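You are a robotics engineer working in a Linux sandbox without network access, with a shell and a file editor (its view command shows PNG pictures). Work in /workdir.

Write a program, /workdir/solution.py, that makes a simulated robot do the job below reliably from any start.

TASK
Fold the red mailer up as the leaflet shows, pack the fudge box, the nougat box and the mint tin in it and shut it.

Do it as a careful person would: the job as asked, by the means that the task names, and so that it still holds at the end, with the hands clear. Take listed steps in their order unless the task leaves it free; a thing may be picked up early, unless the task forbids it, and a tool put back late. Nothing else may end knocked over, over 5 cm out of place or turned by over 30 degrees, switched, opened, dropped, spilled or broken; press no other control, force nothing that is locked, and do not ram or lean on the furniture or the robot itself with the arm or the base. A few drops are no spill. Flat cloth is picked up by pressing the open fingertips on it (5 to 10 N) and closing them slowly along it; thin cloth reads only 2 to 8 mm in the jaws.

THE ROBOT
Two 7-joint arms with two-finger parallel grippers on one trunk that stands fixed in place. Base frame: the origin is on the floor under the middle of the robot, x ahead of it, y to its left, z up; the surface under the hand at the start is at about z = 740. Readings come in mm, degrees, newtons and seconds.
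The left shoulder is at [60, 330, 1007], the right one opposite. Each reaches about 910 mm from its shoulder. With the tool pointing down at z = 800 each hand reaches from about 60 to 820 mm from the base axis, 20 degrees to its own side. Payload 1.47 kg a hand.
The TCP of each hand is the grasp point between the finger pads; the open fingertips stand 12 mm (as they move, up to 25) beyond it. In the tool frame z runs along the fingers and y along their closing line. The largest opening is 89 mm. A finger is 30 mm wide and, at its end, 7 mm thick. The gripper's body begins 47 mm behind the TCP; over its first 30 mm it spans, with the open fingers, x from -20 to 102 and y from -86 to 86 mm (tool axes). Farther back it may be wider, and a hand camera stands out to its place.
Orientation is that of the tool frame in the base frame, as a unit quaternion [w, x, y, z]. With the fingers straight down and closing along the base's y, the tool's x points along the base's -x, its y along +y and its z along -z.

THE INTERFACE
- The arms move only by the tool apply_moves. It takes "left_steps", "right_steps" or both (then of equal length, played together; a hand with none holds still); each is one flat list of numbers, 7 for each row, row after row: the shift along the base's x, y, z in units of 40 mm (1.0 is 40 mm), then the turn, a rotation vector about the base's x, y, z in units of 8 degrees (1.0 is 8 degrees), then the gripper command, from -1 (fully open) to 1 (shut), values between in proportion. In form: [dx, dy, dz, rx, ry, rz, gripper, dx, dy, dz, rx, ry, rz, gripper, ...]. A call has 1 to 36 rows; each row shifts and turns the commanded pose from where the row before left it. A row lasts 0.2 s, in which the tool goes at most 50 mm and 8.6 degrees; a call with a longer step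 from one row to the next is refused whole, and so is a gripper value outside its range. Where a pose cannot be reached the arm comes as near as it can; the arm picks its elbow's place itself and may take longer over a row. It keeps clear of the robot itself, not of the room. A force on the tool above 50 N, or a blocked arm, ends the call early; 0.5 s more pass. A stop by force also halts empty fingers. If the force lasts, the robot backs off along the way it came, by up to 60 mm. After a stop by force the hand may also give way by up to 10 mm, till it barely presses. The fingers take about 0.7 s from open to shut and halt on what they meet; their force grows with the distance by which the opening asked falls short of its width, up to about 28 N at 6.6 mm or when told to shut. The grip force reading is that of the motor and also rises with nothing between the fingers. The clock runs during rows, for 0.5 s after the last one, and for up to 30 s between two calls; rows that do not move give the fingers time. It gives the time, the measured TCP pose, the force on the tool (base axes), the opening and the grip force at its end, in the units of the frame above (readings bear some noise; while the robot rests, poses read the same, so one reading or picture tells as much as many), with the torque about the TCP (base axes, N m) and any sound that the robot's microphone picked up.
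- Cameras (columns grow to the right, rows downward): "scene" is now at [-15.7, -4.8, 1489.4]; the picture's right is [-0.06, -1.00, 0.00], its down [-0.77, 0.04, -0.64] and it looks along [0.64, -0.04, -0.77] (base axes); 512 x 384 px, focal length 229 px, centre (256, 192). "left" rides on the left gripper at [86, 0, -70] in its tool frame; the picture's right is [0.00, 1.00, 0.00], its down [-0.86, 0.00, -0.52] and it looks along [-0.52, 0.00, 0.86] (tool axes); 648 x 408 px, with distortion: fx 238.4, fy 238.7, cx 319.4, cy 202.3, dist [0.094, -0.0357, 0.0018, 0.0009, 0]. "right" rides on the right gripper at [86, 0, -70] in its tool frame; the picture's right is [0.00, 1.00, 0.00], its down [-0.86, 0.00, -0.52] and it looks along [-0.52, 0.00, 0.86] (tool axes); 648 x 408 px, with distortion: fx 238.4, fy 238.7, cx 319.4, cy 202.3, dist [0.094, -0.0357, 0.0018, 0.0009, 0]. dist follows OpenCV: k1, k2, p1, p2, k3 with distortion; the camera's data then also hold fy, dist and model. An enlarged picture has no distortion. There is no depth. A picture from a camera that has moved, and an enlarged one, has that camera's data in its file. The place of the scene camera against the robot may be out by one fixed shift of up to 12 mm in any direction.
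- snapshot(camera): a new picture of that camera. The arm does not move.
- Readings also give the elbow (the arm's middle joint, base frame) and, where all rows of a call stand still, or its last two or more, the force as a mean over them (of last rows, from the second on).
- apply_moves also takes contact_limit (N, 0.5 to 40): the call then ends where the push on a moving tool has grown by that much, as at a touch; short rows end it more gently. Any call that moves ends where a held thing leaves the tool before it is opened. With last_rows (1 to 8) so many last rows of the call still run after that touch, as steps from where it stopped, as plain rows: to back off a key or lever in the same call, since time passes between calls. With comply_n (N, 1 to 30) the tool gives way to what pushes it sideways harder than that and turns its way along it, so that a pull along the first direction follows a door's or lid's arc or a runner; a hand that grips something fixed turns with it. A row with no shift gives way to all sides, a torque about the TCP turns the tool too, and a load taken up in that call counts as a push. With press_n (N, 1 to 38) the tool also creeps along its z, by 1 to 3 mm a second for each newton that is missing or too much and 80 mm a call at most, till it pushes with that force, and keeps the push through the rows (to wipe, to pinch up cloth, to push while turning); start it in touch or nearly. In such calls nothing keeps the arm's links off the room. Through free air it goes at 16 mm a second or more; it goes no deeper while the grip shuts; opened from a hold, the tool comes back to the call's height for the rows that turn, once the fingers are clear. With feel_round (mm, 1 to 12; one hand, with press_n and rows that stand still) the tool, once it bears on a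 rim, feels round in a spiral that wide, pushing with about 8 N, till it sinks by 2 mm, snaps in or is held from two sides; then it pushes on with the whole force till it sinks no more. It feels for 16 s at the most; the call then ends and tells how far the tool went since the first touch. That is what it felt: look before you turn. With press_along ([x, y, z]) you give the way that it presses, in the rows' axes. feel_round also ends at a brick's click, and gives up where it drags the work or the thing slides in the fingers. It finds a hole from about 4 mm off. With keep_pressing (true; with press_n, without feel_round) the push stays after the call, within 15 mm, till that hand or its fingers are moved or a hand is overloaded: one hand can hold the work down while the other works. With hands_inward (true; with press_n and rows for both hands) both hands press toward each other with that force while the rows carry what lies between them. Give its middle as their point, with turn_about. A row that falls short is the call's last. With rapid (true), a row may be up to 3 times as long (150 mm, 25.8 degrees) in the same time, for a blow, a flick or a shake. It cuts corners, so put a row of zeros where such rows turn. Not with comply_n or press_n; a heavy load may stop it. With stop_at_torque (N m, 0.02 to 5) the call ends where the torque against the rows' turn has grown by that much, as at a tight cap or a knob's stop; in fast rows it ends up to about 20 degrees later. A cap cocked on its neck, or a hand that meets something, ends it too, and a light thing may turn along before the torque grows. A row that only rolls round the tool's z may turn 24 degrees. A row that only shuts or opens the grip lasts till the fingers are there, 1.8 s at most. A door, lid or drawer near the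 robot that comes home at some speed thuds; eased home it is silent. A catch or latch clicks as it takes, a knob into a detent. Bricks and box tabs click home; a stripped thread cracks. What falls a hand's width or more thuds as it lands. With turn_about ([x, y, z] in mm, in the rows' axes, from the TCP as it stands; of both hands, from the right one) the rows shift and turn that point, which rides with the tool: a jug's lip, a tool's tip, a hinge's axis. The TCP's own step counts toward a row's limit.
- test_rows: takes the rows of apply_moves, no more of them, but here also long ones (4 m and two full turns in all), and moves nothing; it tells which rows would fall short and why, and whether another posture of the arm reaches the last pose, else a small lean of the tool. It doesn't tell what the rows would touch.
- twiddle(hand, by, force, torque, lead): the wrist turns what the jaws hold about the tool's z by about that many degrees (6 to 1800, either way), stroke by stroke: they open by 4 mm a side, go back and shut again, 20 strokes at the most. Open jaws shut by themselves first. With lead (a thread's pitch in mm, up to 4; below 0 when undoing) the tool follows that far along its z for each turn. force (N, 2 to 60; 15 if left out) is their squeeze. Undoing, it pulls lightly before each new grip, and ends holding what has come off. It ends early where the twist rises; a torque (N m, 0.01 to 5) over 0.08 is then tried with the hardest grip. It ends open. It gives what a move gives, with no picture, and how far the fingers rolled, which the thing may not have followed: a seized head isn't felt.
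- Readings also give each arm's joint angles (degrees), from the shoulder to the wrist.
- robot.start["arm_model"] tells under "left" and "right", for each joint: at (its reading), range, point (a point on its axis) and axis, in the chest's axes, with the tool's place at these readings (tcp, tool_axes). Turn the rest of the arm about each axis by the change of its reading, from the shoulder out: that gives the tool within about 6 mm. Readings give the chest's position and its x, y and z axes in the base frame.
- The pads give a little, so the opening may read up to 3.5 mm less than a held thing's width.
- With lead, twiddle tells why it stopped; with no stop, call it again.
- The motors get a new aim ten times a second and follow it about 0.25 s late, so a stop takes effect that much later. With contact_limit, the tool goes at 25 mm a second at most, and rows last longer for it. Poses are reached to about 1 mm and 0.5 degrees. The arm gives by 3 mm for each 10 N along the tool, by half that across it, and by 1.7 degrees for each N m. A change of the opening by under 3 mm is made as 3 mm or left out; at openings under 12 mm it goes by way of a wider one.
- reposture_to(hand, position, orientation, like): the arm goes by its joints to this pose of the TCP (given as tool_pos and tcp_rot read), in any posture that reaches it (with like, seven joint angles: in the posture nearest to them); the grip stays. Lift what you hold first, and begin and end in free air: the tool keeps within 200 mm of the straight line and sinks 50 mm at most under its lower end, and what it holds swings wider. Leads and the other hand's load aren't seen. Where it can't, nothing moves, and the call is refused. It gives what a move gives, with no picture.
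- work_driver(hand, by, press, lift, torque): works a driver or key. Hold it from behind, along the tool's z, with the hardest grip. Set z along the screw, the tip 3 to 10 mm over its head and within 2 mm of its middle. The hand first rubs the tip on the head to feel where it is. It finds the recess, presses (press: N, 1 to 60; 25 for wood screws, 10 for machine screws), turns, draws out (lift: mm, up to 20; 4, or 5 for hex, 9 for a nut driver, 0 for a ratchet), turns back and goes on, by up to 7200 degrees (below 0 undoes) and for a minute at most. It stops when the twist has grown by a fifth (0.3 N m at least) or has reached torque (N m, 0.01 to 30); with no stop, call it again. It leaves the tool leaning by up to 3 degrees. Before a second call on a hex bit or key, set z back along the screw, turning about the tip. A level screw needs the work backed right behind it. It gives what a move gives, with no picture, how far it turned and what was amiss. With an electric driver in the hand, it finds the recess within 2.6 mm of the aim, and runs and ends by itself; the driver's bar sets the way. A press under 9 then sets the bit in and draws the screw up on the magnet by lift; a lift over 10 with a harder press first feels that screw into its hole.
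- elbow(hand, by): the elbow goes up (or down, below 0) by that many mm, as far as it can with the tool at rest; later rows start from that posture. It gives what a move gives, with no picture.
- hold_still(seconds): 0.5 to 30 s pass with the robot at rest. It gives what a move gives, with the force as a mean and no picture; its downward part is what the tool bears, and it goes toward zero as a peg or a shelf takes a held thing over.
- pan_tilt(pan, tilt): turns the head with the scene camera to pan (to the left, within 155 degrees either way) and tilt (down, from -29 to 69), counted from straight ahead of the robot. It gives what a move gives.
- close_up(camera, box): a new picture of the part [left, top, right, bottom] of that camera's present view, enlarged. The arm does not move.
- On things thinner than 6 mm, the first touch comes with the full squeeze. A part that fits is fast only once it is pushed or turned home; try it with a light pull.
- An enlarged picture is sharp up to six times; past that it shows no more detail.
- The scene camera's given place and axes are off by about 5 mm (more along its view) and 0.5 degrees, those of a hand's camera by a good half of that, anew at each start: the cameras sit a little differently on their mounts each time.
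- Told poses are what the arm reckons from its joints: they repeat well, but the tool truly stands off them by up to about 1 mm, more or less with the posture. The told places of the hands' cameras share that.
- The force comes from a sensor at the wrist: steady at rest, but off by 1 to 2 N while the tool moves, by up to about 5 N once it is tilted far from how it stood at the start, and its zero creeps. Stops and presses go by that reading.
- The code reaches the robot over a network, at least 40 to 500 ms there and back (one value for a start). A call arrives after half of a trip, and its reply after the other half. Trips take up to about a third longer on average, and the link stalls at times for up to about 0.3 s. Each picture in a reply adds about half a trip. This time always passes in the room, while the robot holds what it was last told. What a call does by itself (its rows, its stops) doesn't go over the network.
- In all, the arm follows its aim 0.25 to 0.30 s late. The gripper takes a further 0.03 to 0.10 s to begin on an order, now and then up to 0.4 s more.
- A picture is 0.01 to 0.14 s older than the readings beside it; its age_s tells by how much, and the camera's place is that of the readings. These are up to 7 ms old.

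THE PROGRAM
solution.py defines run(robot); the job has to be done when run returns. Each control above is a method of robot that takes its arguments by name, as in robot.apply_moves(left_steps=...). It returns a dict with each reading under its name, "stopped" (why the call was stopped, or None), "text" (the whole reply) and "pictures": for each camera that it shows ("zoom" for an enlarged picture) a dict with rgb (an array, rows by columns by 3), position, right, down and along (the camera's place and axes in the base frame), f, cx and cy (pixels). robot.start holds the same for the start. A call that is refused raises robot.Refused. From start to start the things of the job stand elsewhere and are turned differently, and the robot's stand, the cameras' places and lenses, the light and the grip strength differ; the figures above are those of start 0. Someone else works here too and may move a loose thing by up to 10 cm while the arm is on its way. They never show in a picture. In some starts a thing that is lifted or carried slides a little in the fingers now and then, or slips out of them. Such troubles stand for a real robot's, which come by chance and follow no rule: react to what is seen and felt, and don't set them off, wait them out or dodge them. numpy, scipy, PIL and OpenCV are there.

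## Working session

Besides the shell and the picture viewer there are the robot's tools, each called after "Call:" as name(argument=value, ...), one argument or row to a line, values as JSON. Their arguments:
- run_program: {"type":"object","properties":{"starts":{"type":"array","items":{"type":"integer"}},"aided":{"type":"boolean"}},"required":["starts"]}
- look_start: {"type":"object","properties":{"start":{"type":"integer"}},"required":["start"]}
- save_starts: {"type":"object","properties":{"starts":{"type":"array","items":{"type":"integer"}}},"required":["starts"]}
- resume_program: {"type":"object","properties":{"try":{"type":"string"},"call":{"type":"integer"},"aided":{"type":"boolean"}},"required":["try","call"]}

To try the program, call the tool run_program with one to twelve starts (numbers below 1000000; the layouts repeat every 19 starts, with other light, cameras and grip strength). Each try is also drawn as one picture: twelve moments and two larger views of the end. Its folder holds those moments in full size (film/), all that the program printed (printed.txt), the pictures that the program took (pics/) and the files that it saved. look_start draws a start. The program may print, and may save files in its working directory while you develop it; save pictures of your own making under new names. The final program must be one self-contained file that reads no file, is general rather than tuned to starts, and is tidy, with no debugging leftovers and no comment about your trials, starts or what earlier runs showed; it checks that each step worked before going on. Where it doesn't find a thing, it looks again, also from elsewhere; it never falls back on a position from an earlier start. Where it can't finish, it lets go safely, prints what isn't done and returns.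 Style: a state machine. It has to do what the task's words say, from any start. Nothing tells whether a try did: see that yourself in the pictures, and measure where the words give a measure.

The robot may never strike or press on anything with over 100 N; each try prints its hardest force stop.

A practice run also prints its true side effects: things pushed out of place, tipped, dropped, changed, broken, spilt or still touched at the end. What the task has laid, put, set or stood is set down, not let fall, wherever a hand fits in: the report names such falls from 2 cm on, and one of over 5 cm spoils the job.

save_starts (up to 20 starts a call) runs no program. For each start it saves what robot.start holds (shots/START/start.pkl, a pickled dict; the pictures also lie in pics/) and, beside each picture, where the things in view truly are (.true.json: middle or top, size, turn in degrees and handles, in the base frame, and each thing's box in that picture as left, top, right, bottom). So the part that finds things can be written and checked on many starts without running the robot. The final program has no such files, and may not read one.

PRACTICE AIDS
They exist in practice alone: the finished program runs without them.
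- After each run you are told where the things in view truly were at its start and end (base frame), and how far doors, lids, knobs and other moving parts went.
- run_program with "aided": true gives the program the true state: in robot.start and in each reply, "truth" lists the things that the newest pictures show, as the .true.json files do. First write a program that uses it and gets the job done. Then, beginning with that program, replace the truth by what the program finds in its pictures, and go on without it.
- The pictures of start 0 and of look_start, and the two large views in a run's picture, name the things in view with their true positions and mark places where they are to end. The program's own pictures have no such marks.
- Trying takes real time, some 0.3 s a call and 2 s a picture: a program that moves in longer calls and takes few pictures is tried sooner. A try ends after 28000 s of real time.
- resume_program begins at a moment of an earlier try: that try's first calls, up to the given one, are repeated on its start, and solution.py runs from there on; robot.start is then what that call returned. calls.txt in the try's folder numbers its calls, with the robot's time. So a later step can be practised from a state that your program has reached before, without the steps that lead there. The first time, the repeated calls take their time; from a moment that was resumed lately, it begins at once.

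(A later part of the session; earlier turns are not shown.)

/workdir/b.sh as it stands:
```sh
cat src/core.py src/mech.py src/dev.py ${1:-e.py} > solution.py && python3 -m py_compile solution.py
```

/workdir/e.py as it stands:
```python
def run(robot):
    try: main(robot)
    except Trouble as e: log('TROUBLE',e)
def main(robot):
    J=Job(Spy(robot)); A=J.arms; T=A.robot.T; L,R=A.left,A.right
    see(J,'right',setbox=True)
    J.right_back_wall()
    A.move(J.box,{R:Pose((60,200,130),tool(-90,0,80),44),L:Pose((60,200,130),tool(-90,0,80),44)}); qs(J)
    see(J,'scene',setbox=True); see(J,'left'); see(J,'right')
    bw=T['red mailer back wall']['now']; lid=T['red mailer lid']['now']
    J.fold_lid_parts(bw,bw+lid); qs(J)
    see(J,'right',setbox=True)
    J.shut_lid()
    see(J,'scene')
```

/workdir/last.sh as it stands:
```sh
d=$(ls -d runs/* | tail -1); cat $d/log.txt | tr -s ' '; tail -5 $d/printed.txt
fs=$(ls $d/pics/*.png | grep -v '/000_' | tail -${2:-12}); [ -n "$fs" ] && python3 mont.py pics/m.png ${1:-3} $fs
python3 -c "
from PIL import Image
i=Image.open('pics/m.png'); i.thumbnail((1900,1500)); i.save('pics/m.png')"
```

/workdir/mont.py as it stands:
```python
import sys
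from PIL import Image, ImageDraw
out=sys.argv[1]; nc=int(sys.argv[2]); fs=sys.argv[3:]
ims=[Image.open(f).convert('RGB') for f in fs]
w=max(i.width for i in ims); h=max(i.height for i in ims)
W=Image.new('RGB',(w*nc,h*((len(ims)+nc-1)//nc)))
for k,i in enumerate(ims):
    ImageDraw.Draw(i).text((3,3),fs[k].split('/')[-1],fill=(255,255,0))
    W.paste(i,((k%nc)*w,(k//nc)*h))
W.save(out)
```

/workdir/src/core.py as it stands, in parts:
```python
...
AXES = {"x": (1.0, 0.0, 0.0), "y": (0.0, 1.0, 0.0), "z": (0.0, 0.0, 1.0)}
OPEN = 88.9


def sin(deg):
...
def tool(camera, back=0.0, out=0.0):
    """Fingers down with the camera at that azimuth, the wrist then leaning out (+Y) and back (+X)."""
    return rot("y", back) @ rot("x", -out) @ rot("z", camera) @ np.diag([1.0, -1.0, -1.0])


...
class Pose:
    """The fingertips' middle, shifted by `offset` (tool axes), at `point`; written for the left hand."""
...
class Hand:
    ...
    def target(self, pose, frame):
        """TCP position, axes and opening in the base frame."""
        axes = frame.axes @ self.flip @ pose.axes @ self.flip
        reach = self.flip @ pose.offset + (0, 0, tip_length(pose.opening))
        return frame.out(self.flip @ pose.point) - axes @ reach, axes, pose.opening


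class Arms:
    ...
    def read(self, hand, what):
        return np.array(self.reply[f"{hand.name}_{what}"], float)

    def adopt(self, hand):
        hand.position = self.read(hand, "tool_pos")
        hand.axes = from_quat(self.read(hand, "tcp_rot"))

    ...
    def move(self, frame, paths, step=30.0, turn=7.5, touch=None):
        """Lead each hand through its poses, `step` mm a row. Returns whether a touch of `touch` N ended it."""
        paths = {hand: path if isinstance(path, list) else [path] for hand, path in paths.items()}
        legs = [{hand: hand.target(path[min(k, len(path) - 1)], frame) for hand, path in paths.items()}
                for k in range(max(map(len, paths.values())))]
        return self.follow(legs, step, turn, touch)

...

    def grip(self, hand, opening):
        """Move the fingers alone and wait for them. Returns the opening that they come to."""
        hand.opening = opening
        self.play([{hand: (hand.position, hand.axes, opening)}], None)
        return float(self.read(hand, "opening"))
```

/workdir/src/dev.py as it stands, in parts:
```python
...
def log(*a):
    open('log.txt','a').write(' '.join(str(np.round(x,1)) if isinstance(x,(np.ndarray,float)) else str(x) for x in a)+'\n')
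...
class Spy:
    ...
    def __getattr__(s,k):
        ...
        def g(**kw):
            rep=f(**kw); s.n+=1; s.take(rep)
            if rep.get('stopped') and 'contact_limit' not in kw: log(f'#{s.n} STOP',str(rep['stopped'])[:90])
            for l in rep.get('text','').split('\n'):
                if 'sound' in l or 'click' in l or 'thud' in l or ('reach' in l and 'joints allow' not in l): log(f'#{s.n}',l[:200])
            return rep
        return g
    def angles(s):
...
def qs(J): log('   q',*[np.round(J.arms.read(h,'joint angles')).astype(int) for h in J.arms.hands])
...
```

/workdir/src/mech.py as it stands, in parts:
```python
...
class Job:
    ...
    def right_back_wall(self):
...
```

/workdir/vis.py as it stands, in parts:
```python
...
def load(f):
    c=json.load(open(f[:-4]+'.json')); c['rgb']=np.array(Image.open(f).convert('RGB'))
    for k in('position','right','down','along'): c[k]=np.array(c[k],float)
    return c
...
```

View /workdir/pics/m.png

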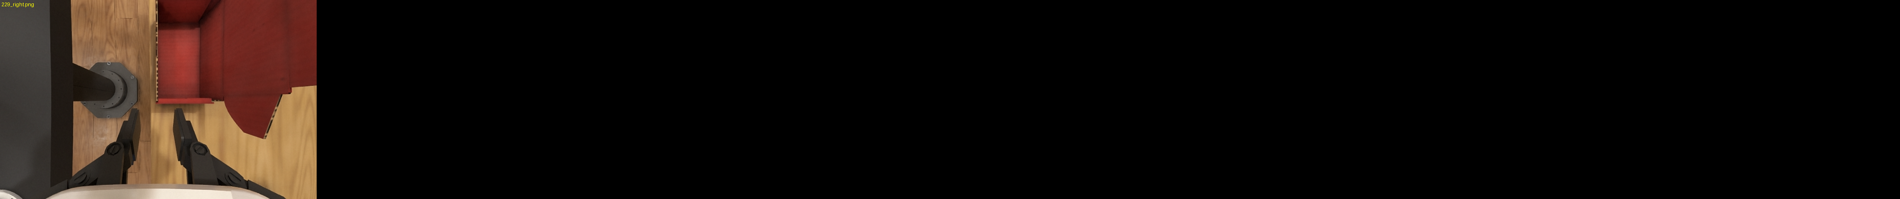

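```bash
cd /workdir && python3 -c "
import pickle,numpy as np
for s in (0,4):
    d=pickle.load(open(f'shots/{s}/start.pkl','rb'))
    print([k for k in d])
    for h in ('left','right'):
        print(h,d['arm_model'][h] if s==0 else '')
for s in range(19):
    d=pickle.load(open(f'shots/{s}/start.pkl','rb'))
    print(s,np.round(d['left_joint angles']),np.round(d['right_joint angles']),np.round(d['left_tool_pos']),np.round(d['right_tool_pos']),d['chest position'],d['head pan, tilt'])
"; grep -h '^ *q ' runs/0[12]*/log.txt | tr -s ' ' | sort -u | head -40
```

```text
['stopped', 'text', 'clock', 'left_tool_pos', 'left_tcp_rot', 'left_ft_force', 'left_moment', 'left_opening', 'left_grasp_force', 'left_joint angles', 'left_elbow', 'right_tool_pos', 'right_tcp_rot', 'right_ft_force', 'right_moment', 'right_opening', 'right_grasp_force', 'right_joint angles', 'right_elbow', 'chest position', 'chest axes', 'head pan, tilt', 'pictures', 'arm_model']
left {'at': [29.01, 0.65, 4.97, 109.29, -0.1, 70.04, -145.88], 'range': [[-175.0, 175.0], [-116.0, 118.0], [-175.0, 175.0], [-3.0, 181.0], [-175.0, 175.0], [-95.0, 178.0], [-175.0, 175.0]], 'point': [[60.0, 330.0, 0.0], [60.0, 330.0, 0.0], [62.9, 328.4, 293.0], [106.4, 299.1, 292.4], [395.4, 104.3, 248.4], [395.4, 104.3, 248.4], [458.4, 61.9, 151.5]], 'axis': [[0.0, 0.0, -1.0], [0.4849, 0.8746, 0.0], [-0.0099, 0.0055, -0.9999], [0.5588, 0.8293, -0.001], [-0.7794, 0.5256, 0.341], [0.5593, 0.829, 0.0007], [-0.0007, -0.0004, 1.0]], 'slides': [False, False, False, False, False, False, False], 'tcp': [458.5, 61.9, 1.7], 'tool_axes': [[-1.0, -0.0019, -0.0007], [-0.0019, 1.0, 0.0004], [0.0007, 0.0004, -1.0]]}
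right {'at': [77.65, -35.6, -44.14, 120.87, -24.08, 86.56, -139.27], 'range': [[-175.0, 175.0], [-116.0, 118.0], [-175.0, 175.0], [-3.0, 181.0], [-175.0, 175.0], [-95.0, 178.0], [-175.0, 175.0]], 'point': [[60.0, -330.0, 0.0], [60.0, -330.0, 0.0], [23.5, -496.6, 238.2], [65.8, -474.5, 260.2], [348.1, -271.9, 310.8], [348.1, -271.9, 310.8], [405.8, -222.2, 213.9]], 'axis': [[0.0, 0.0, 1.0], [-0.9769, 0.2138, 0.0], [-0.1245, -0.5687, 0.8131], [-0.58, 0.7066, 0.4054], [0.7549, 0.6532, -0.0586], [-0.6545, 0.7561, -0.0021], [0.0024, -0.0007, -1.0]], 'slides': [False, False, False, False, False, False, False], 'tcp': [406.1, -222.3, 64.1], 'tool_axes': [[-1.0, -0.0026, -0.0024], [-0.0026, 1.0, -0.0007], [0.0024, -0.0007, -1.0]]}
['stopped', 'text', 'clock', 'left_tool_pos', 'left_tcp_rot', 'left_ft_force', 'left_moment', 'left_opening', 'left_grasp_force', 'left_joint angles', 'left_elbow', 'right_tool_pos', 'right_tcp_rot', 'right_ft_force', 'right_moment', 'right_opening', 'right_grasp_force', 'right_joint angles', 'right_elbow', 'chest position', 'chest axes', 'head pan, tilt', 'pictures', 'arm_model']
left 
right 
0 [  29.    1.    5.  109.   -0.   70. -146.] [  78.  -36.  -44.  121.  -24.   87. -139.] [ 459.   62. 1009.] [ 406. -223. 1071.] [0.1, 0.1, 1007.0] [-3.2, 50.5]
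1 [  39.  -14.  -14.  124.   -4.   69. -153.] [  83.  -13.  -67.  121.  -13.   65. -157.] [ 432.  166. 1007.] [ 495. -234.  974.] [0.1, -0.0, 1007.0] [2.3, 59.2]
2 [  40.   -7.  -12.  122.   -2.   65. -151.] [-42. -15.  -3. 124.  -1.  71. 135.] [447. 123. 982.] [ 339. -617. 1018.] [-0.1, -0.0, 1007.0] [0.1, 49.9]
3 [  41.   -8.  -12.  112.   -2.   76. -150.] [  72.  -38.  -59.  128.  -32.   76. -152.] [ 447.  119. 1047.] [ 449. -332.  991.] [-0.0, 0.1, 1006.9] [-3.9, 51.7]
4 [  40.  -12.  -13.  121.   -3.   71. -152.] [  81.  -30.  -48.  123.  -22.   79. -139.] [ 437.  153. 1020.] [ 421. -193. 1038.] [-0.1, -0.0, 1006.9] [5.9, 44.2]
5 [  40.  -13.  -14.  122.   -3.   70. -153.] [  80.  -33.  -47.  123.  -24.   82. -138.] [ 435.  157. 1014.] [ 414. -207. 1048.] [0.1, 0.2, 1007.0] [-1.5, 48.9]
6 [  84.  -35.  -49.  122.  -26.   83. -136.] [  38.  -12.    2.  115.    0.   76. -141.] [ 415.  206. 1049.] [ 386.  -65. 1052.] [0.1, 0.1, 1007.0] [8.4, 58.3]
7 [ 121.  -35.  -98.   95.  -35.   81. -152.] [  48.  -18.  -11.  118.   -4.   80. -142.] [ 590.  293. 1006.] [ 377. -106. 1069.] [-0.1, -0.0, 1007.0] [10.4, 55.2]
8 [  40.  -12.  -13.  117.   -3.   74. -152.] [  88.  -48.  -52.  120.  -36.   94. -134.] [ 440.  145. 1042.] [ 416. -263. 1065.] [-0.1, -0.0, 1007.0] [-0.5, 56.3]
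9 [  36.  -27.  -17.  127.   -8.   78. -157.] [  83.  -23.  -50.  122.  -18.   74. -140.] [ 397.  239. 1052.] [ 432. -166. 1020.] [-0.0, -0.1, 1006.9] [2.5, 52.3]
10 [  91.  -29.  -67.  120.  -27.   74. -145.] [  42.   -8.  -13.  118.   -2.   70. -150.] [ 478.  238. 1000.] [ 446. -124. 1013.] [0.1, 0.2, 1006.9] [13.4, 50.4]
11 [  67.  -29.  -46.  118.  -21.   84. -153.] [  83.  -19.  -50.  114.  -14.   78. -142.] [ 443.  283. 1067.] [ 439. -147. 1053.] [0.1, -0.1, 1006.9] [11.4, 58.5]
12 [  27.    0.    6.  112.    0.   68. -147.] [-61. -27.  40. 122.  17.  80. 152.] [458.  68. 997.] [ 430. -407. 1050.] [-0.0, 0.0, 1007.1] [-7.3, 51.0]
13 [  48.  -12.  -20.  112.   -4.   79. -150.] [  93.  -36.  -64.  124.  -33.   76. -137.] [ 440.  144. 1067.] [ 456. -223.  992.] [0.0, -0.0, 1006.9] [-1.3, 43.9]
14 [  41.   -7.  -12.  116.   -2.   72. -150.] [  77.  -39.  -43.  121.  -25.   90. -139.] [ 447.  118. 1022.] [ 397. -238. 1083.] [0.0, -0.0, 1006.8] [-2.7, 54.6]
15 [  33.  -21.  -18.  128.   -7.   73. -161.] [  47.   -8.  -18.  123.   -3.   65. -150.] [ 425.  248. 1024.] [ 443. -132.  982.] [0.1, -0.1, 1007.0] [4.9, 52.1]
16 [  23.    5.   14.  108.   -1.   68. -143.] [  58.  -43.  -33.  127.  -22.   91. -148.] [462.  33. 988.] [ 363. -286. 1082.] [0.0, -0.0, 1007.0] [-6.2, 55.0]
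17 [  36.  -10.    3.  110.    1.   80. -140.] [  89.  -26.  -78.  119.  -27.   69. -157.] [ 388.   54. 1075.] [ 510. -314.  972.] [0.1, 0.2, 1006.8] [-7.2, 57.8]
18 [  39.  -18.  -16.  126.   -5.   71. -154.] [  83.  -22.  -51.  122.  -18.   73. -140.] [ 422.  191. 1017.] [ 433. -164. 1016.] [0.0, 0.1, 1007.1] [5.8, 53.4]
 q [ -65 28 73 143 19 27 -103] [ 108 -65 -100 122 3 40 -94]
 q [ 136 -23 -100 131 -31 49 -124] [ 130 -41 -112 149 -44 8 -36]
 q [ 158 -25 -116 93 -23 76 -45] [ 87 -98 -102 130 -24 51 -86]
 q [ 162 -60 -100 93 -54 82 -22] [ 98 -98 -108 125 -10 44 -96]
 q [ 168 -44 -116 95 -36 71 -31] [ 93 -100 -108 130 -14 44 -93]
 q [ 168 -45 -116 94 -37 72 -30] [ 92 -100 -108 129 -13 45 -93]
 q [ 29 9 8 144 58 22 -108] [ 82 -77 -83 146 -51 58 -140]
 q [ 29 9 8 144 59 22 -108] [ 132 -48 -90 129 -55 66 -106]
 q [ 32 -5 -10 140 35 42 -96] [ 111 -51 -102 126 1 36 -89]
 q [ 56 20 -18 101 7 59 32] [ 68 -80 -28 181 -63 70 -8]
 q [ 8 22 -16 115 72 81 -137] [ 104 -47 -102 146 -28 25 -66]
 q [ 96 -72 -107 128 12 50 -113] [ 86 -99 -102 130 -25 51 -86]
 q [ 96 -72 -107 128 12 50 -113] [ 87 -99 -102 130 -25 51 -86]
 q [ 96 -72 -107 128 12 50 -114] [ 86 -99 -102 130 -25 51 -86]
 q [ 98 -95 -109 131 -6 40 -99] [ 95 -97 -109 134 -13 38 -94]
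 q [173.3, -63.0, -120.4, 54.9, -23.7, 106.4, -128.0]
 q [29.3, 40.1, 7.5, 70.4, 8.4, 90.8, 31.5]
 q [29.4, 27.3, -13.3, 92.8, 29.9, 73.8, 18.9]
 q [38 50 -6 72 22 90 24] [ 21 -5 34 149 -66 31 26]
 q [38.0, 36.1, -27.7, 79.7, 34.5, 88.8, 18.3]
 q [46.0, 7.8, -3.4, 116.6, 0.3, 55.7, 121.5]
 q [52.0, 7.8, -9.7, 116.6, 1.5, 55.7, 120.5]
 q [53.1, 8.0, -10.9, 116.4, 1.8, 55.8, 120.2]
 q [9.9, -36.8, 53.8, 161.1, -5.4, 26.3, 159.3]
```

```bash
cd /workdir && ls runs/028_start4 runs/028_start4/pics | head -30; sed -n '180,200p' runs/028_start4/calls.txt | cut -c1-260; cat off.py | head -40; cat runs/028_start4/pics/244_left.json | head -50
```

```text
runs/028_start4:
calls.txt
film
film.png
log.txt
pics
printed.txt
solution.py

runs/028_start4/pics:
229_right.json
229_right.png
237_left.json
237_left.png
241_left.json
241_left.png
244_left.json
244_left.png
246_left.json
246_left.png
248_left.json
248_left.png
252_left.json
252_left.png
254_left.json
254_left.png
256_left.json
256_left.png
261_left.json
261_left.png
180 288.2 s apply_moves
181 288.3 s snapshot
182 290.9 s apply_moves
183 291.9 s apply_moves
184 293.6 s apply_moves
185 293.7 s snapshot
186 314.3 s hold_still
187 314.3 s snapshot
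188 316.9 s apply_moves
189 319.1 s apply_moves
190 320.3 s apply_moves
191 321.3 s apply_moves
192 322.7 s apply_moves
193 328.9 s apply_moves
194 330.4 s apply_moves
195 330.4 s snapshot
196 335.0 s hold_still
197 337.4 s apply_moves
198 337.5 s snapshot
199 341.1 s apply_moves
200 345.4 s apply_moves
exec(open('src/core.py').read()); exec(open('src/mech.py').read()); exec(open('src/dev.py').read())
L,R=Hand('left',1),Hand('right',-1); F0=Frame()
def gap(pl,pr): return round(hand_gap(L.target(pl,F0),R.target(pr,F0)),1)
def low(p):
    t=L.target(p,F0); B=hand_boxes(t[2]); return round((box_pts(B[[2,3,6,7,8,9,10,11,12,13]])@t[1].T+t[0])[:,2].min(),1)
{"position": [470.9, -97.9, 982.3], "right": [-0.9948, 0.0152, 0.1011], "down": [0.0655, 0.8544, 0.5154], "along": [-0.0785, 0.5193, -0.851], "f": 238.4, "cx": 319.4, "cy": 202.3, "fy": 238.7, "dist": [0.094, -0.0357, 0.0018, 0.0009, 0], "model": "radial", "age_s": 0.115}
```

```bash
cd /workdir && python3 - <<'EOF'
s=open('src/core.py').read()
s=s.replace('''    def grip(self, hand, opening):''','''    def unwind(self, hand, frame, pose):
        """Go to a pose in free air, into the posture that leaves the joints the most room."""
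        position, axes, _ = hand.target(pose, frame)
        x, y, z, w = Rotation.from_matrix(axes).as_quat()
        self.reply = self.robot.reposture_to(hand=hand.name, position=[float(v) for v in position],
                                             orientation=[float(v) for v in (w, x, y, z)], like=POSTURE)
        self.adopt(hand)

    def grip(self, hand, opening):''')
s=s.replace("OPEN = 88.9\n","OPEN = 88.9\nPOSTURE = [-30.0, 25.0, 55.0, 125.0, 0.0, 55.0, -90.0]  # elbow outward, every joint far from its ends\n")
open('src/core.py','w').write(s)
s=open('src/dev.py').read()
s=s.replace("            return rep\n","""            for h in ('left','right'):
                q=rep.get(h+'_joint angles')
                if q is not None and k=='apply_moves' and h+'_steps' in kw:
                    q=np.array(q); m=np.minimum(q-np.array([-175,-116,-175,-3,-175,-95,-175]),np.array([175,118,175,181,175,178,175])-q)
                    open('q.txt','a').write(f'{s.n} {h} {np.round(q).astype(int).tolist()}\\n')
                    if m.min()<12: log(f'#{s.n} JOINT',h,np.round(q).astype(int))
            return rep
""")
open('src/dev.py','w').write(s)
s=open('e.py').read()
s=s.replace("    J.right_back_wall()\n","""    high=Pose((0,230,200),tool(-90,0,20),0)
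    A.move(J.box,{L:high,R:high}); qs(J)
    for h in A.hands: A.unwind(h,J.box,high); log(A.reply['text'][:150])
    qs(J)
    J.right_back_wall()
""")
open('e.py','w').write(s)
EOF
bash b.sh
```

```text
(no output)
```

Call:
resume_program(
  try="runs/024_start4",
  call=186,
  aided=true,
)

```text
start 4: the program ran to its end; ended at 449 s after 90 calls; force stops 0; side effects: none; picture: runs/030_start4/film.png
truly, at the start (base frame, mm): red mailer middle [467.0, -27.0, 741.0], turned -93.0 degrees; fudge box middle [488.0, -294.0, 750.0], turned -120.0 degrees; red mailer inside top [471.0, -28.0, 743.0], turned -93.0 degrees; nougat box middle [579.0, 291.0, 749.0], turned 122.0 degrees; mint tin middle [584.0, -289.0, 749.0], turned -118.0 degrees; red mailer left inner wall middle [476.0, 154.0, 741.0], turned to -0.0 degrees (shut 90.0, open 0.0); red mailer left wall top middle [474.0, 122.0, 741.0], turned to -0.0 degrees (shut 90.0, open 0.0); red mailer left outer wall middle [473.0, 90.0, 741.0], turned to -0.0 degrees (shut 90.0, open 0.0); red mailer left front ear middle [398.0, 81.0, 741.0], turned to -0.0 degrees (shut 90.0, open 0.0); red mailer right inner wall middle [458.0, -209.0, 741.0], turned to -0.0 degrees (shut 90.0, open 0.0); red mailer right wall top middle [460.0, -177.0, 741.0], turned to -0.0 degrees (shut 90.0, open 0.0); red mailer right outer wall middle [461.0, -145.0, 741.0], turned to -0.0 degrees (shut 90.0, open 0.0); red mailer right front ear middle [388.0, -129.0, 741.0], turned to -0.0 degrees (shut 90.0, open 0.0); red mailer left back ear middle [546.0, 74.0, 741.0], turned to 0.0 degrees (shut 90.0, open 0.0); red mailer right back ear middle [536.0, -136.0, 741.0], turned to 0.0 degrees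 (shut 90.0, open 0.0); red mailer front wall middle [392.0, -24.0, 741.0], turned to -0.0 degrees (shut 90.0, open 0.0)
truly, at the end (base frame, mm): red mailer middle [374.0, 3.0, 741.0], turned -85.0 degrees; red mailer inside top [378.0, 3.0, 743.0], turned -85.0 degrees; nougat box middle [579.0, 291.0, 749.0], turned 122.0 degrees; mint tin middle [584.0, -289.0, 749.0], turned -118.0 degrees; red mailer tuck flap middle [369.0, 2.0, 849.0], turned to 103.5 degrees (shut 90.0, open 0.0); red mailer lid middle [411.0, 6.0, 833.0], turned to 54.1 degrees (shut 90.0, open 0.0); red mailer right lid wing middle [401.0, -73.0, 820.0], turned to 87.4 degrees (shut 90.0, open 0.0); red mailer right wall top middle [381.0, -82.0, 800.0], turned to 87.3 degrees (shut 90.0, open 0.0); red mailer left lid wing middle [389.0, 80.0, 820.0], turned to 93.3 degrees (shut 90.0, open 0.0); red mailer front wall middle [328.0, -1.0, 770.0], turned to 90.5 degrees (shut 90.0, open 0.0); red mailer back wall middle [429.0, 7.0, 769.0], turned to 72.3 degrees (shut 90.0, open 0.0); red mailer right back ear middle [417.0, -79.0, 774.0], turned to 89.3 degrees (shut 90.0, open 0.0); red mailer right outer wall middle [381.0, -86.0, 771.0], turned to 89.5 degrees (shut 90.0, open 0.0); red mailer right inner wall middle [381.0, -78.0, 772.0], turned to 92.0 degrees (shut 90.0, open 0.0); red mailer left wall top middle [367.0, 88.0, 800.0], turned to 86.8 degrees (shut 90.0, open 0.0); red mailer left inner wall middle [367.0, 84.0, 772.0], turned to 92.5 degrees (shut 90.0, open 0.0)
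truly, parts that move: red mailer left inner wall turns from 90 (shut) to 0 (open) degrees: -0 at the start, -0 to 92.5 on the way, 92.5 at the end; red mailer left wall top turns from 90 (shut) to 0 (open) degrees: -0 at the start, -0 to 87.8 on the way, 86.8 at the end; red mailer left outer wall turns from 90 (shut) to 0 (open) degrees: -0 at the start, -0 to 89.5 on the way, 89.5 at the end; red mailer left front ear turns from 90 (shut) to 0 (open) degrees: -0 at the start, -0 to 89.4 on the way, 89.4 at the end; red mailer right inner wall turns from 90 (shut) to 0 (open) degrees: -0 at the start, -0 to 92.5 on the way, 92 at the end; red mailer right wall top turns from 90 (shut) to 0 (open) degrees: -0 at the start, -0 to 89.3 on the way, 87.3 at the end; red mailer right outer wall turns from 90 (shut) to 0 (open) degrees: -0 at the start, -0 to 90.2 on the way, 89.5 at the end; red mailer right front ear turns from 90 (shut) to 0 (open) degrees: -0 at the start, -0 to 89.4 on the way, 89.4 at the end
```

```bash
cd /workdir && bash last.sh 6 36
```

```text
#1 see off [431. 0. 1.] -1.0 tilt 0 fw=91 lbe=89 llw=1 lwt=88 lid=13 rbe=89 rfe=89 riw=92 rlw=-0 row=90 rwt=87 tf=1
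 q [ 63 -30 -54 137 -5 57 -76] [ 81 -54 -65 138 -32 65 -51]
clock: 319.0
left_tool_pos: [435.4, 237.5, 963.4]
left_tcp_rot: [-0.122, -0.691, 0.703, -0.121]
left_ft_force: [0.1, 0.6, 0.0]
left_moment: [-0.08, 0.
clock: 321.7
left_tool_pos: [435.3, 237.8, 963.7]
left_tcp_rot: [-0.121, -0.691, 0.702, -0.122]
left_ft_force: [0.1, 0.6, 0.0]
left_moment: [-0.08, 0.
 q [ -12 -17 14 136 27 63 -102] [ -12 -19 14 138 28 63 -101]
#6 gripped L [ 0.3 229.4 200.5] [0.1 0.2 0. ] 0.0 R [-47.3 40.3 27.8] [-0.2 0.3 0.4] 2.8
#8 75 L [74. 1.3 40.9] [2.3 0.7 0.1] 0.0 R [-47.9 40.2 27.7] [-2.5 0.3 0.3] 2.8
#9 see off [-2. -0. 2.] 0.0 tilt 0 bw=72 fw=90 lbe=89 llw=1 lid=13 rbe=89 rfe=89 riw=92 rlw=-0 row=90 rwt=87 tf=1
#10 82 L [70.8 1.8 42.4] [ 6.7 2.1 -0.1] 0.0 R [-49.6 40.5 27.7] [-6.2 1.7 2.7] 3.1
#11 see off [-4. -0.1 3. ] 1.0 tilt 1 bw=72 fw=91 lbe=89 llw=1 lid=13 rbe=89 rfe=89 riw=92 rlw=-0 row=90 rwt=87 tf=1
#12 90 L [67.6 3.3 43.3] [11.2 3. -1.4] 0.0 R [-51.9 40.1 27.7] [-11.3 3.7 5.3] 3.1
#13 see off [-7. 0.9 3. ] 1.0 tilt 2 bw=72 fw=91 lbe=89 llw=1 lid=13 rbe=89 rfe=89 riw=92 rlw=-0 row=90 rwt=87 tf=1
#14 96 L [65.1 4.5 44. ] [14.6 3.4 -1.9] 0.0 R [-53.8 40.2 27.7] [-13.5 3.2 5.1] 3.1
#15 see off [-8. 0.9 3. ] 2.0 tilt 2 bw=73 fw=91 lbe=89 llw=1 lid=13 rbe=89 rfe=89 riw=92 rlw=-0 row=90 rwt=87 tf=1
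#17 see off [-1. -1. 2.] 0.0 tilt 0 bw=72 fw=91 lfe=89 liw=92 llw=1 lid=13 rbe=89 rfe=89 riw=92 rlw=-0 row=90 rwt=87
 q [ -46 32 31 124 60 78 -147] [ -20 26 2 125 70 89 -152]
#23 see off [-1. -1. 1.] 0.0 tilt 0 lbe=89 liw=92 llw=1 low=90 lwt=87 rbe=89 rfe=89 riw=92 rlw=-0 row=90 rwt=87
#24 see off [0. 0. 1.] 0.0 tilt 0 lbe=89 liw=92 llw=1 low=90 lwt=87 rbe=89 rfe=89 riw=92 rlw=-0 row=90 rwt=87
#25 see off [0. 0. 1.] 0.0 tilt 0 lbe=89 liw=92 llw=1 low=90 lwt=87 rbe=89 rfe=89 riw=92 rlw=-0 row=90 rwt=87
#28 lid held L [ 93.6 149.8 107.4] [-0.4 1.1 0.2] 0.0 R [ 69. 62. 110.5] [0.5 0.5 0.5] 2.8
#30 wing creased L [ 30.4 45.5 111.2] [-1. 1.8 0.3] 0.0 R [ 69.2 62.4 110.6] [0.7 1.3 0.4] 2.8
#33 see off [0. 0. 2.] 0.0 tilt 0 lbe=89 llw=68 low=90 lwt=87 lid=13 rbe=89 riw=92 rlw=-0 row=90 rwt=87 tf=1
#34 wing L [ 62.9 47.5 108.8] [-0.4 3.1 0. ] 12.4 R [ 69.1 63. 110.2] [0. 2.6 0.5] 2.8
#35 see off [-1. -1. 2.] 1.0 tilt 0 lbe=89 liw=92 llw=161 low=90 lwt=87 lid=13 rbe=89 riw=92 rlw=1 rwt=87 tf=1
#38 see off [-1. -0. 2.] 0.0 tilt 0 bw=72 lbe=89 llw=93 lwt=87 lid=13 rbe=89 riw=92 rlw=0 row=90 rwt=87 tf=1
#41 flap creased L [ 29. -10.9 118.3] [-0.4 1. 2.8] 0.0 R [ 69.3 62.3 110.3] [0.3 0.8 0.4] 3.1
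#44 see off [-1. -0. 2.] 0.0 tilt 1 bw=72 fw=91 llw=93 lwt=87 lid=14 rbe=89 riw=92 rlw=-0 row=90 rwt=87 tf=67
#45 STOP stopped in row 16 (left hand): the held thing left the tool; the commanded pose is now the
#46 flap L [ 59.2 -10.7 121. ] [ 0. -0.5 3.6] 24.5 R [ 69.1 61.9 110.3] [0.3 0.2 0.7] 2.8
#47 see off [-1. -0. 3.] 0.0 tilt 2 bw=72 lbe=89 llw=93 lwt=87 lid=15 rbe=89 riw=92 rlw=-0 row=90 rwt=87 tf=139
#51 squeezed L [ 67.7 -10. 115.2] [0.2 0.1 2.4] 6.8 R [ 69.5 141.1 113.2] [ 0.2 -0. 0.8] 30.4
#52 see off [-2. 1. 4.] 0.0 tilt 3 bw=72 lbe=89 llw=93 lwt=87 lid=17 rbe=89 riw=92 rlw=-0 row=90 rwt=87 tf=172
#54 wing creased L [ 69. -4.3 114.3] [0.5 9.1 3.7] 7.1 R [ 34.1 52.5 110.7] [ 0.3 11.2 1.3] 0.0
#57 see off [-4. 1.9 4. ] 0.0 tilt 3 bw=72 lbe=89 llw=93 lwt=87 lid=17 rbe=89 riw=92 rlw=62 row=90 rwt=87 tf=172
#58 wing L [ 72.8 -1.8 114.3] [ 6.1 10.5 1.9] 7.1 R [ 62.4 52.8 108.3] [-5.9 11.8 1.4] 27.3
#59 see off [ 0.8 10. 6. ] 0.0 tilt 5 bw=72 lbe=89 llw=93 lwt=87 lid=18 rbe=89 riw=92 rlw=119 row=90 rwt=87 tf=172
#62 see off [-3. 1.9 4. ] 0.0 tilt 3 bw=72 lbe=89 llw=93 lwt=87 lid=17 rbe=89 riw=92 rlw=70 row=90 rwt=87 tf=172
 q [ 8 28 34 99 -14 62 -44] [ -20 35 7 124 75 90 -153]
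#63 see off [-3. 1.9 4. ] 0.0 tilt 3 bw=72 lbe=89 llw=93 lwt=87 lid=17 rbe=89 riw=92 rlw=70 row=90 rwt=87 tf=172
#64 JOINT right [ -14 31 11 137 85 81 -167]
#65 JOINT right [ -14 34 11 136 84 82 -168]
#65 held down L [ 69.7 -11.8 115.9] [-0.3 1.2 3.8] 6.8 R [-1.1 82.6 76. ] [-2.9 2.7 14.3] 48.0
#66 see off [2. 0. 1.] 0.0 tilt 0 bw=72 fw=90 llw=93 lwt=87 lid=13 rbe=91 riw=92 rlw=86 row=90 rwt=87 tf=172
#67 (90, 160, 30) L [ 42.5 -8.4 115.8] [ 3.9 -0.4 -3.2] 13.3 R [-0.8 81.2 76.3] [-1.6 0.7 13.8] 46.8
#68 see off [-3.1 2.9 4. ] 3.0 tilt 1 bw=72 fw=90 llw=93 lwt=87 lid=32 rbe=89 riw=92 rlw=82 row=90 rwt=87 tf=162
#69 (75, 145, 28) L [ 26.6 -7.5 118.4] [7.3 2. 1.1] 19.5 R [-1.5 80.5 76.4] [-2.2 0.1 14. ] 46.8
#70 see off [-10.1 5.8 7. ] 7.0 tilt 3 bw=72 fw=90 llw=93 lwt=87 lid=38 rbe=89 riw=91 rlw=82 row=90 rwt=89 tf=150
#71 STOP stopped in row 3 (right hand): the held thing left the tool; the commanded pose is now the
#72 (60, 135, 26) L [ 7.3 -10.5 111.5] [1.9 2.5 1.8] 25.1 R [-1.1 82.2 76.2] [-0.8 1.4 2.9] 50.5
#73 see off [-20. -0.3 3. ] 8.0 tilt 1 bw=72 fw=90 llw=93 lwt=87 lid=46 rbe=89 riw=92 rlw=86 row=90 rwt=87 tf=138
#74 (42, 124, 25) L [ -7. -12.9 97. ] [ 1.2 -0.7 4.1] 35.6 R [-1.2 81.7 76.2] [-0.7 0. 2.3] 49.9
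#75 see off [-21. -0.4 1. ] 8.0 tilt 0 bw=72 fw=90 llw=93 lwt=87 lid=61 rbe=89 riw=92 rlw=88 row=89 rwt=87 tf=123
#76 (32, 120, 23) L [-10.2 -13.4 87. ] [-0.1 0.3 5.6] 41.9 R [-1.2 81.7 76.2] [-0.7 0.1 2.3] 49.9
#77 see off [-21. -0.4 1. ] 8.0 tilt 0 bw=72 fw=90 llw=93 lwt=87 lid=69 rbe=89 riw=92 rlw=88 row=89 rwt=87 tf=121
#78 (22, 112, 18) L [-12.4 -13.6 78.4] [0.1 0.6 5.7] 49.9 R [-1.1 81.7 76.2] [-0.6 0. 2.2] 49.9
#79 see off [-21. -0.4 1. ] 8.0 tilt 0 bw=72 fw=90 llw=93 lwt=87 lid=78 rbe=89 riw=92 rlw=88 row=89 rwt=87 tf=115
#80 JOINT right [ -20 30 6 136 75 88 -165]
#81 70 L [-32.2 -12.5 71.5] [ 1.5 -0.3 3.3] 75.6 R [ -0.8 151.6 95.2] [0.1 0.2 0.6] 49.9
#82 see off [-25. -0.4 1. ] 8.0 tilt 0 bw=72 fw=90 llw=93 lwt=87 lid=87 rbe=89 riw=92 rlw=88 row=90 rwt=87 tf=104
#83 63 L [-39.8 -12.3 67.8] [2.2 1.7 7.6] 76.3 R [ -0.8 151.5 95.2] [ 0.2 -0. 0.4] 49.9
#84 see off [-30. -0.5 1. ] 8.0 tilt 0 bw=72 fw=90 llw=93 lwt=87 lid=92 rbe=89 riw=92 rlw=89 row=90 rwt=87 tf=104
#85 56 L [-44.6 -13.8 62.3] [ 2.7 -0.2 7.3] 77.2 R [ -0.8 151.6 95.2] [0.1 0.2 0.4] 49.9
#86 see off [-47. -0.8 1. ] 7.0 tilt 0 bw=72 fw=90 llw=93 lwt=87 lid=92 rbe=89 riw=92 rlw=89 row=90 rwt=87 tf=104
#88 see off [-53. 1.1 1. ] 6.0 tilt 0 bw=72 fw=90 llw=93 lwt=87 lid=54 rbe=89 riw=92 rlw=87 row=90 rwt=87 tf=104
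#89 see off [-53. 1.1 1. ] 6.0 tilt 0 bw=72 fw=90 llw=93 lwt=87 lid=54 rbe=89 riw=92 rlw=87 row=90 rwt=87 tf=104
#90 see off [-53. 1.1 1. ] 6.0 tilt 0 bw=72 fw=90 llw=93 lwt=87 lid=54 rbe=89 riw=92 rlw=87 row=90 rwt=87 tf=104
```

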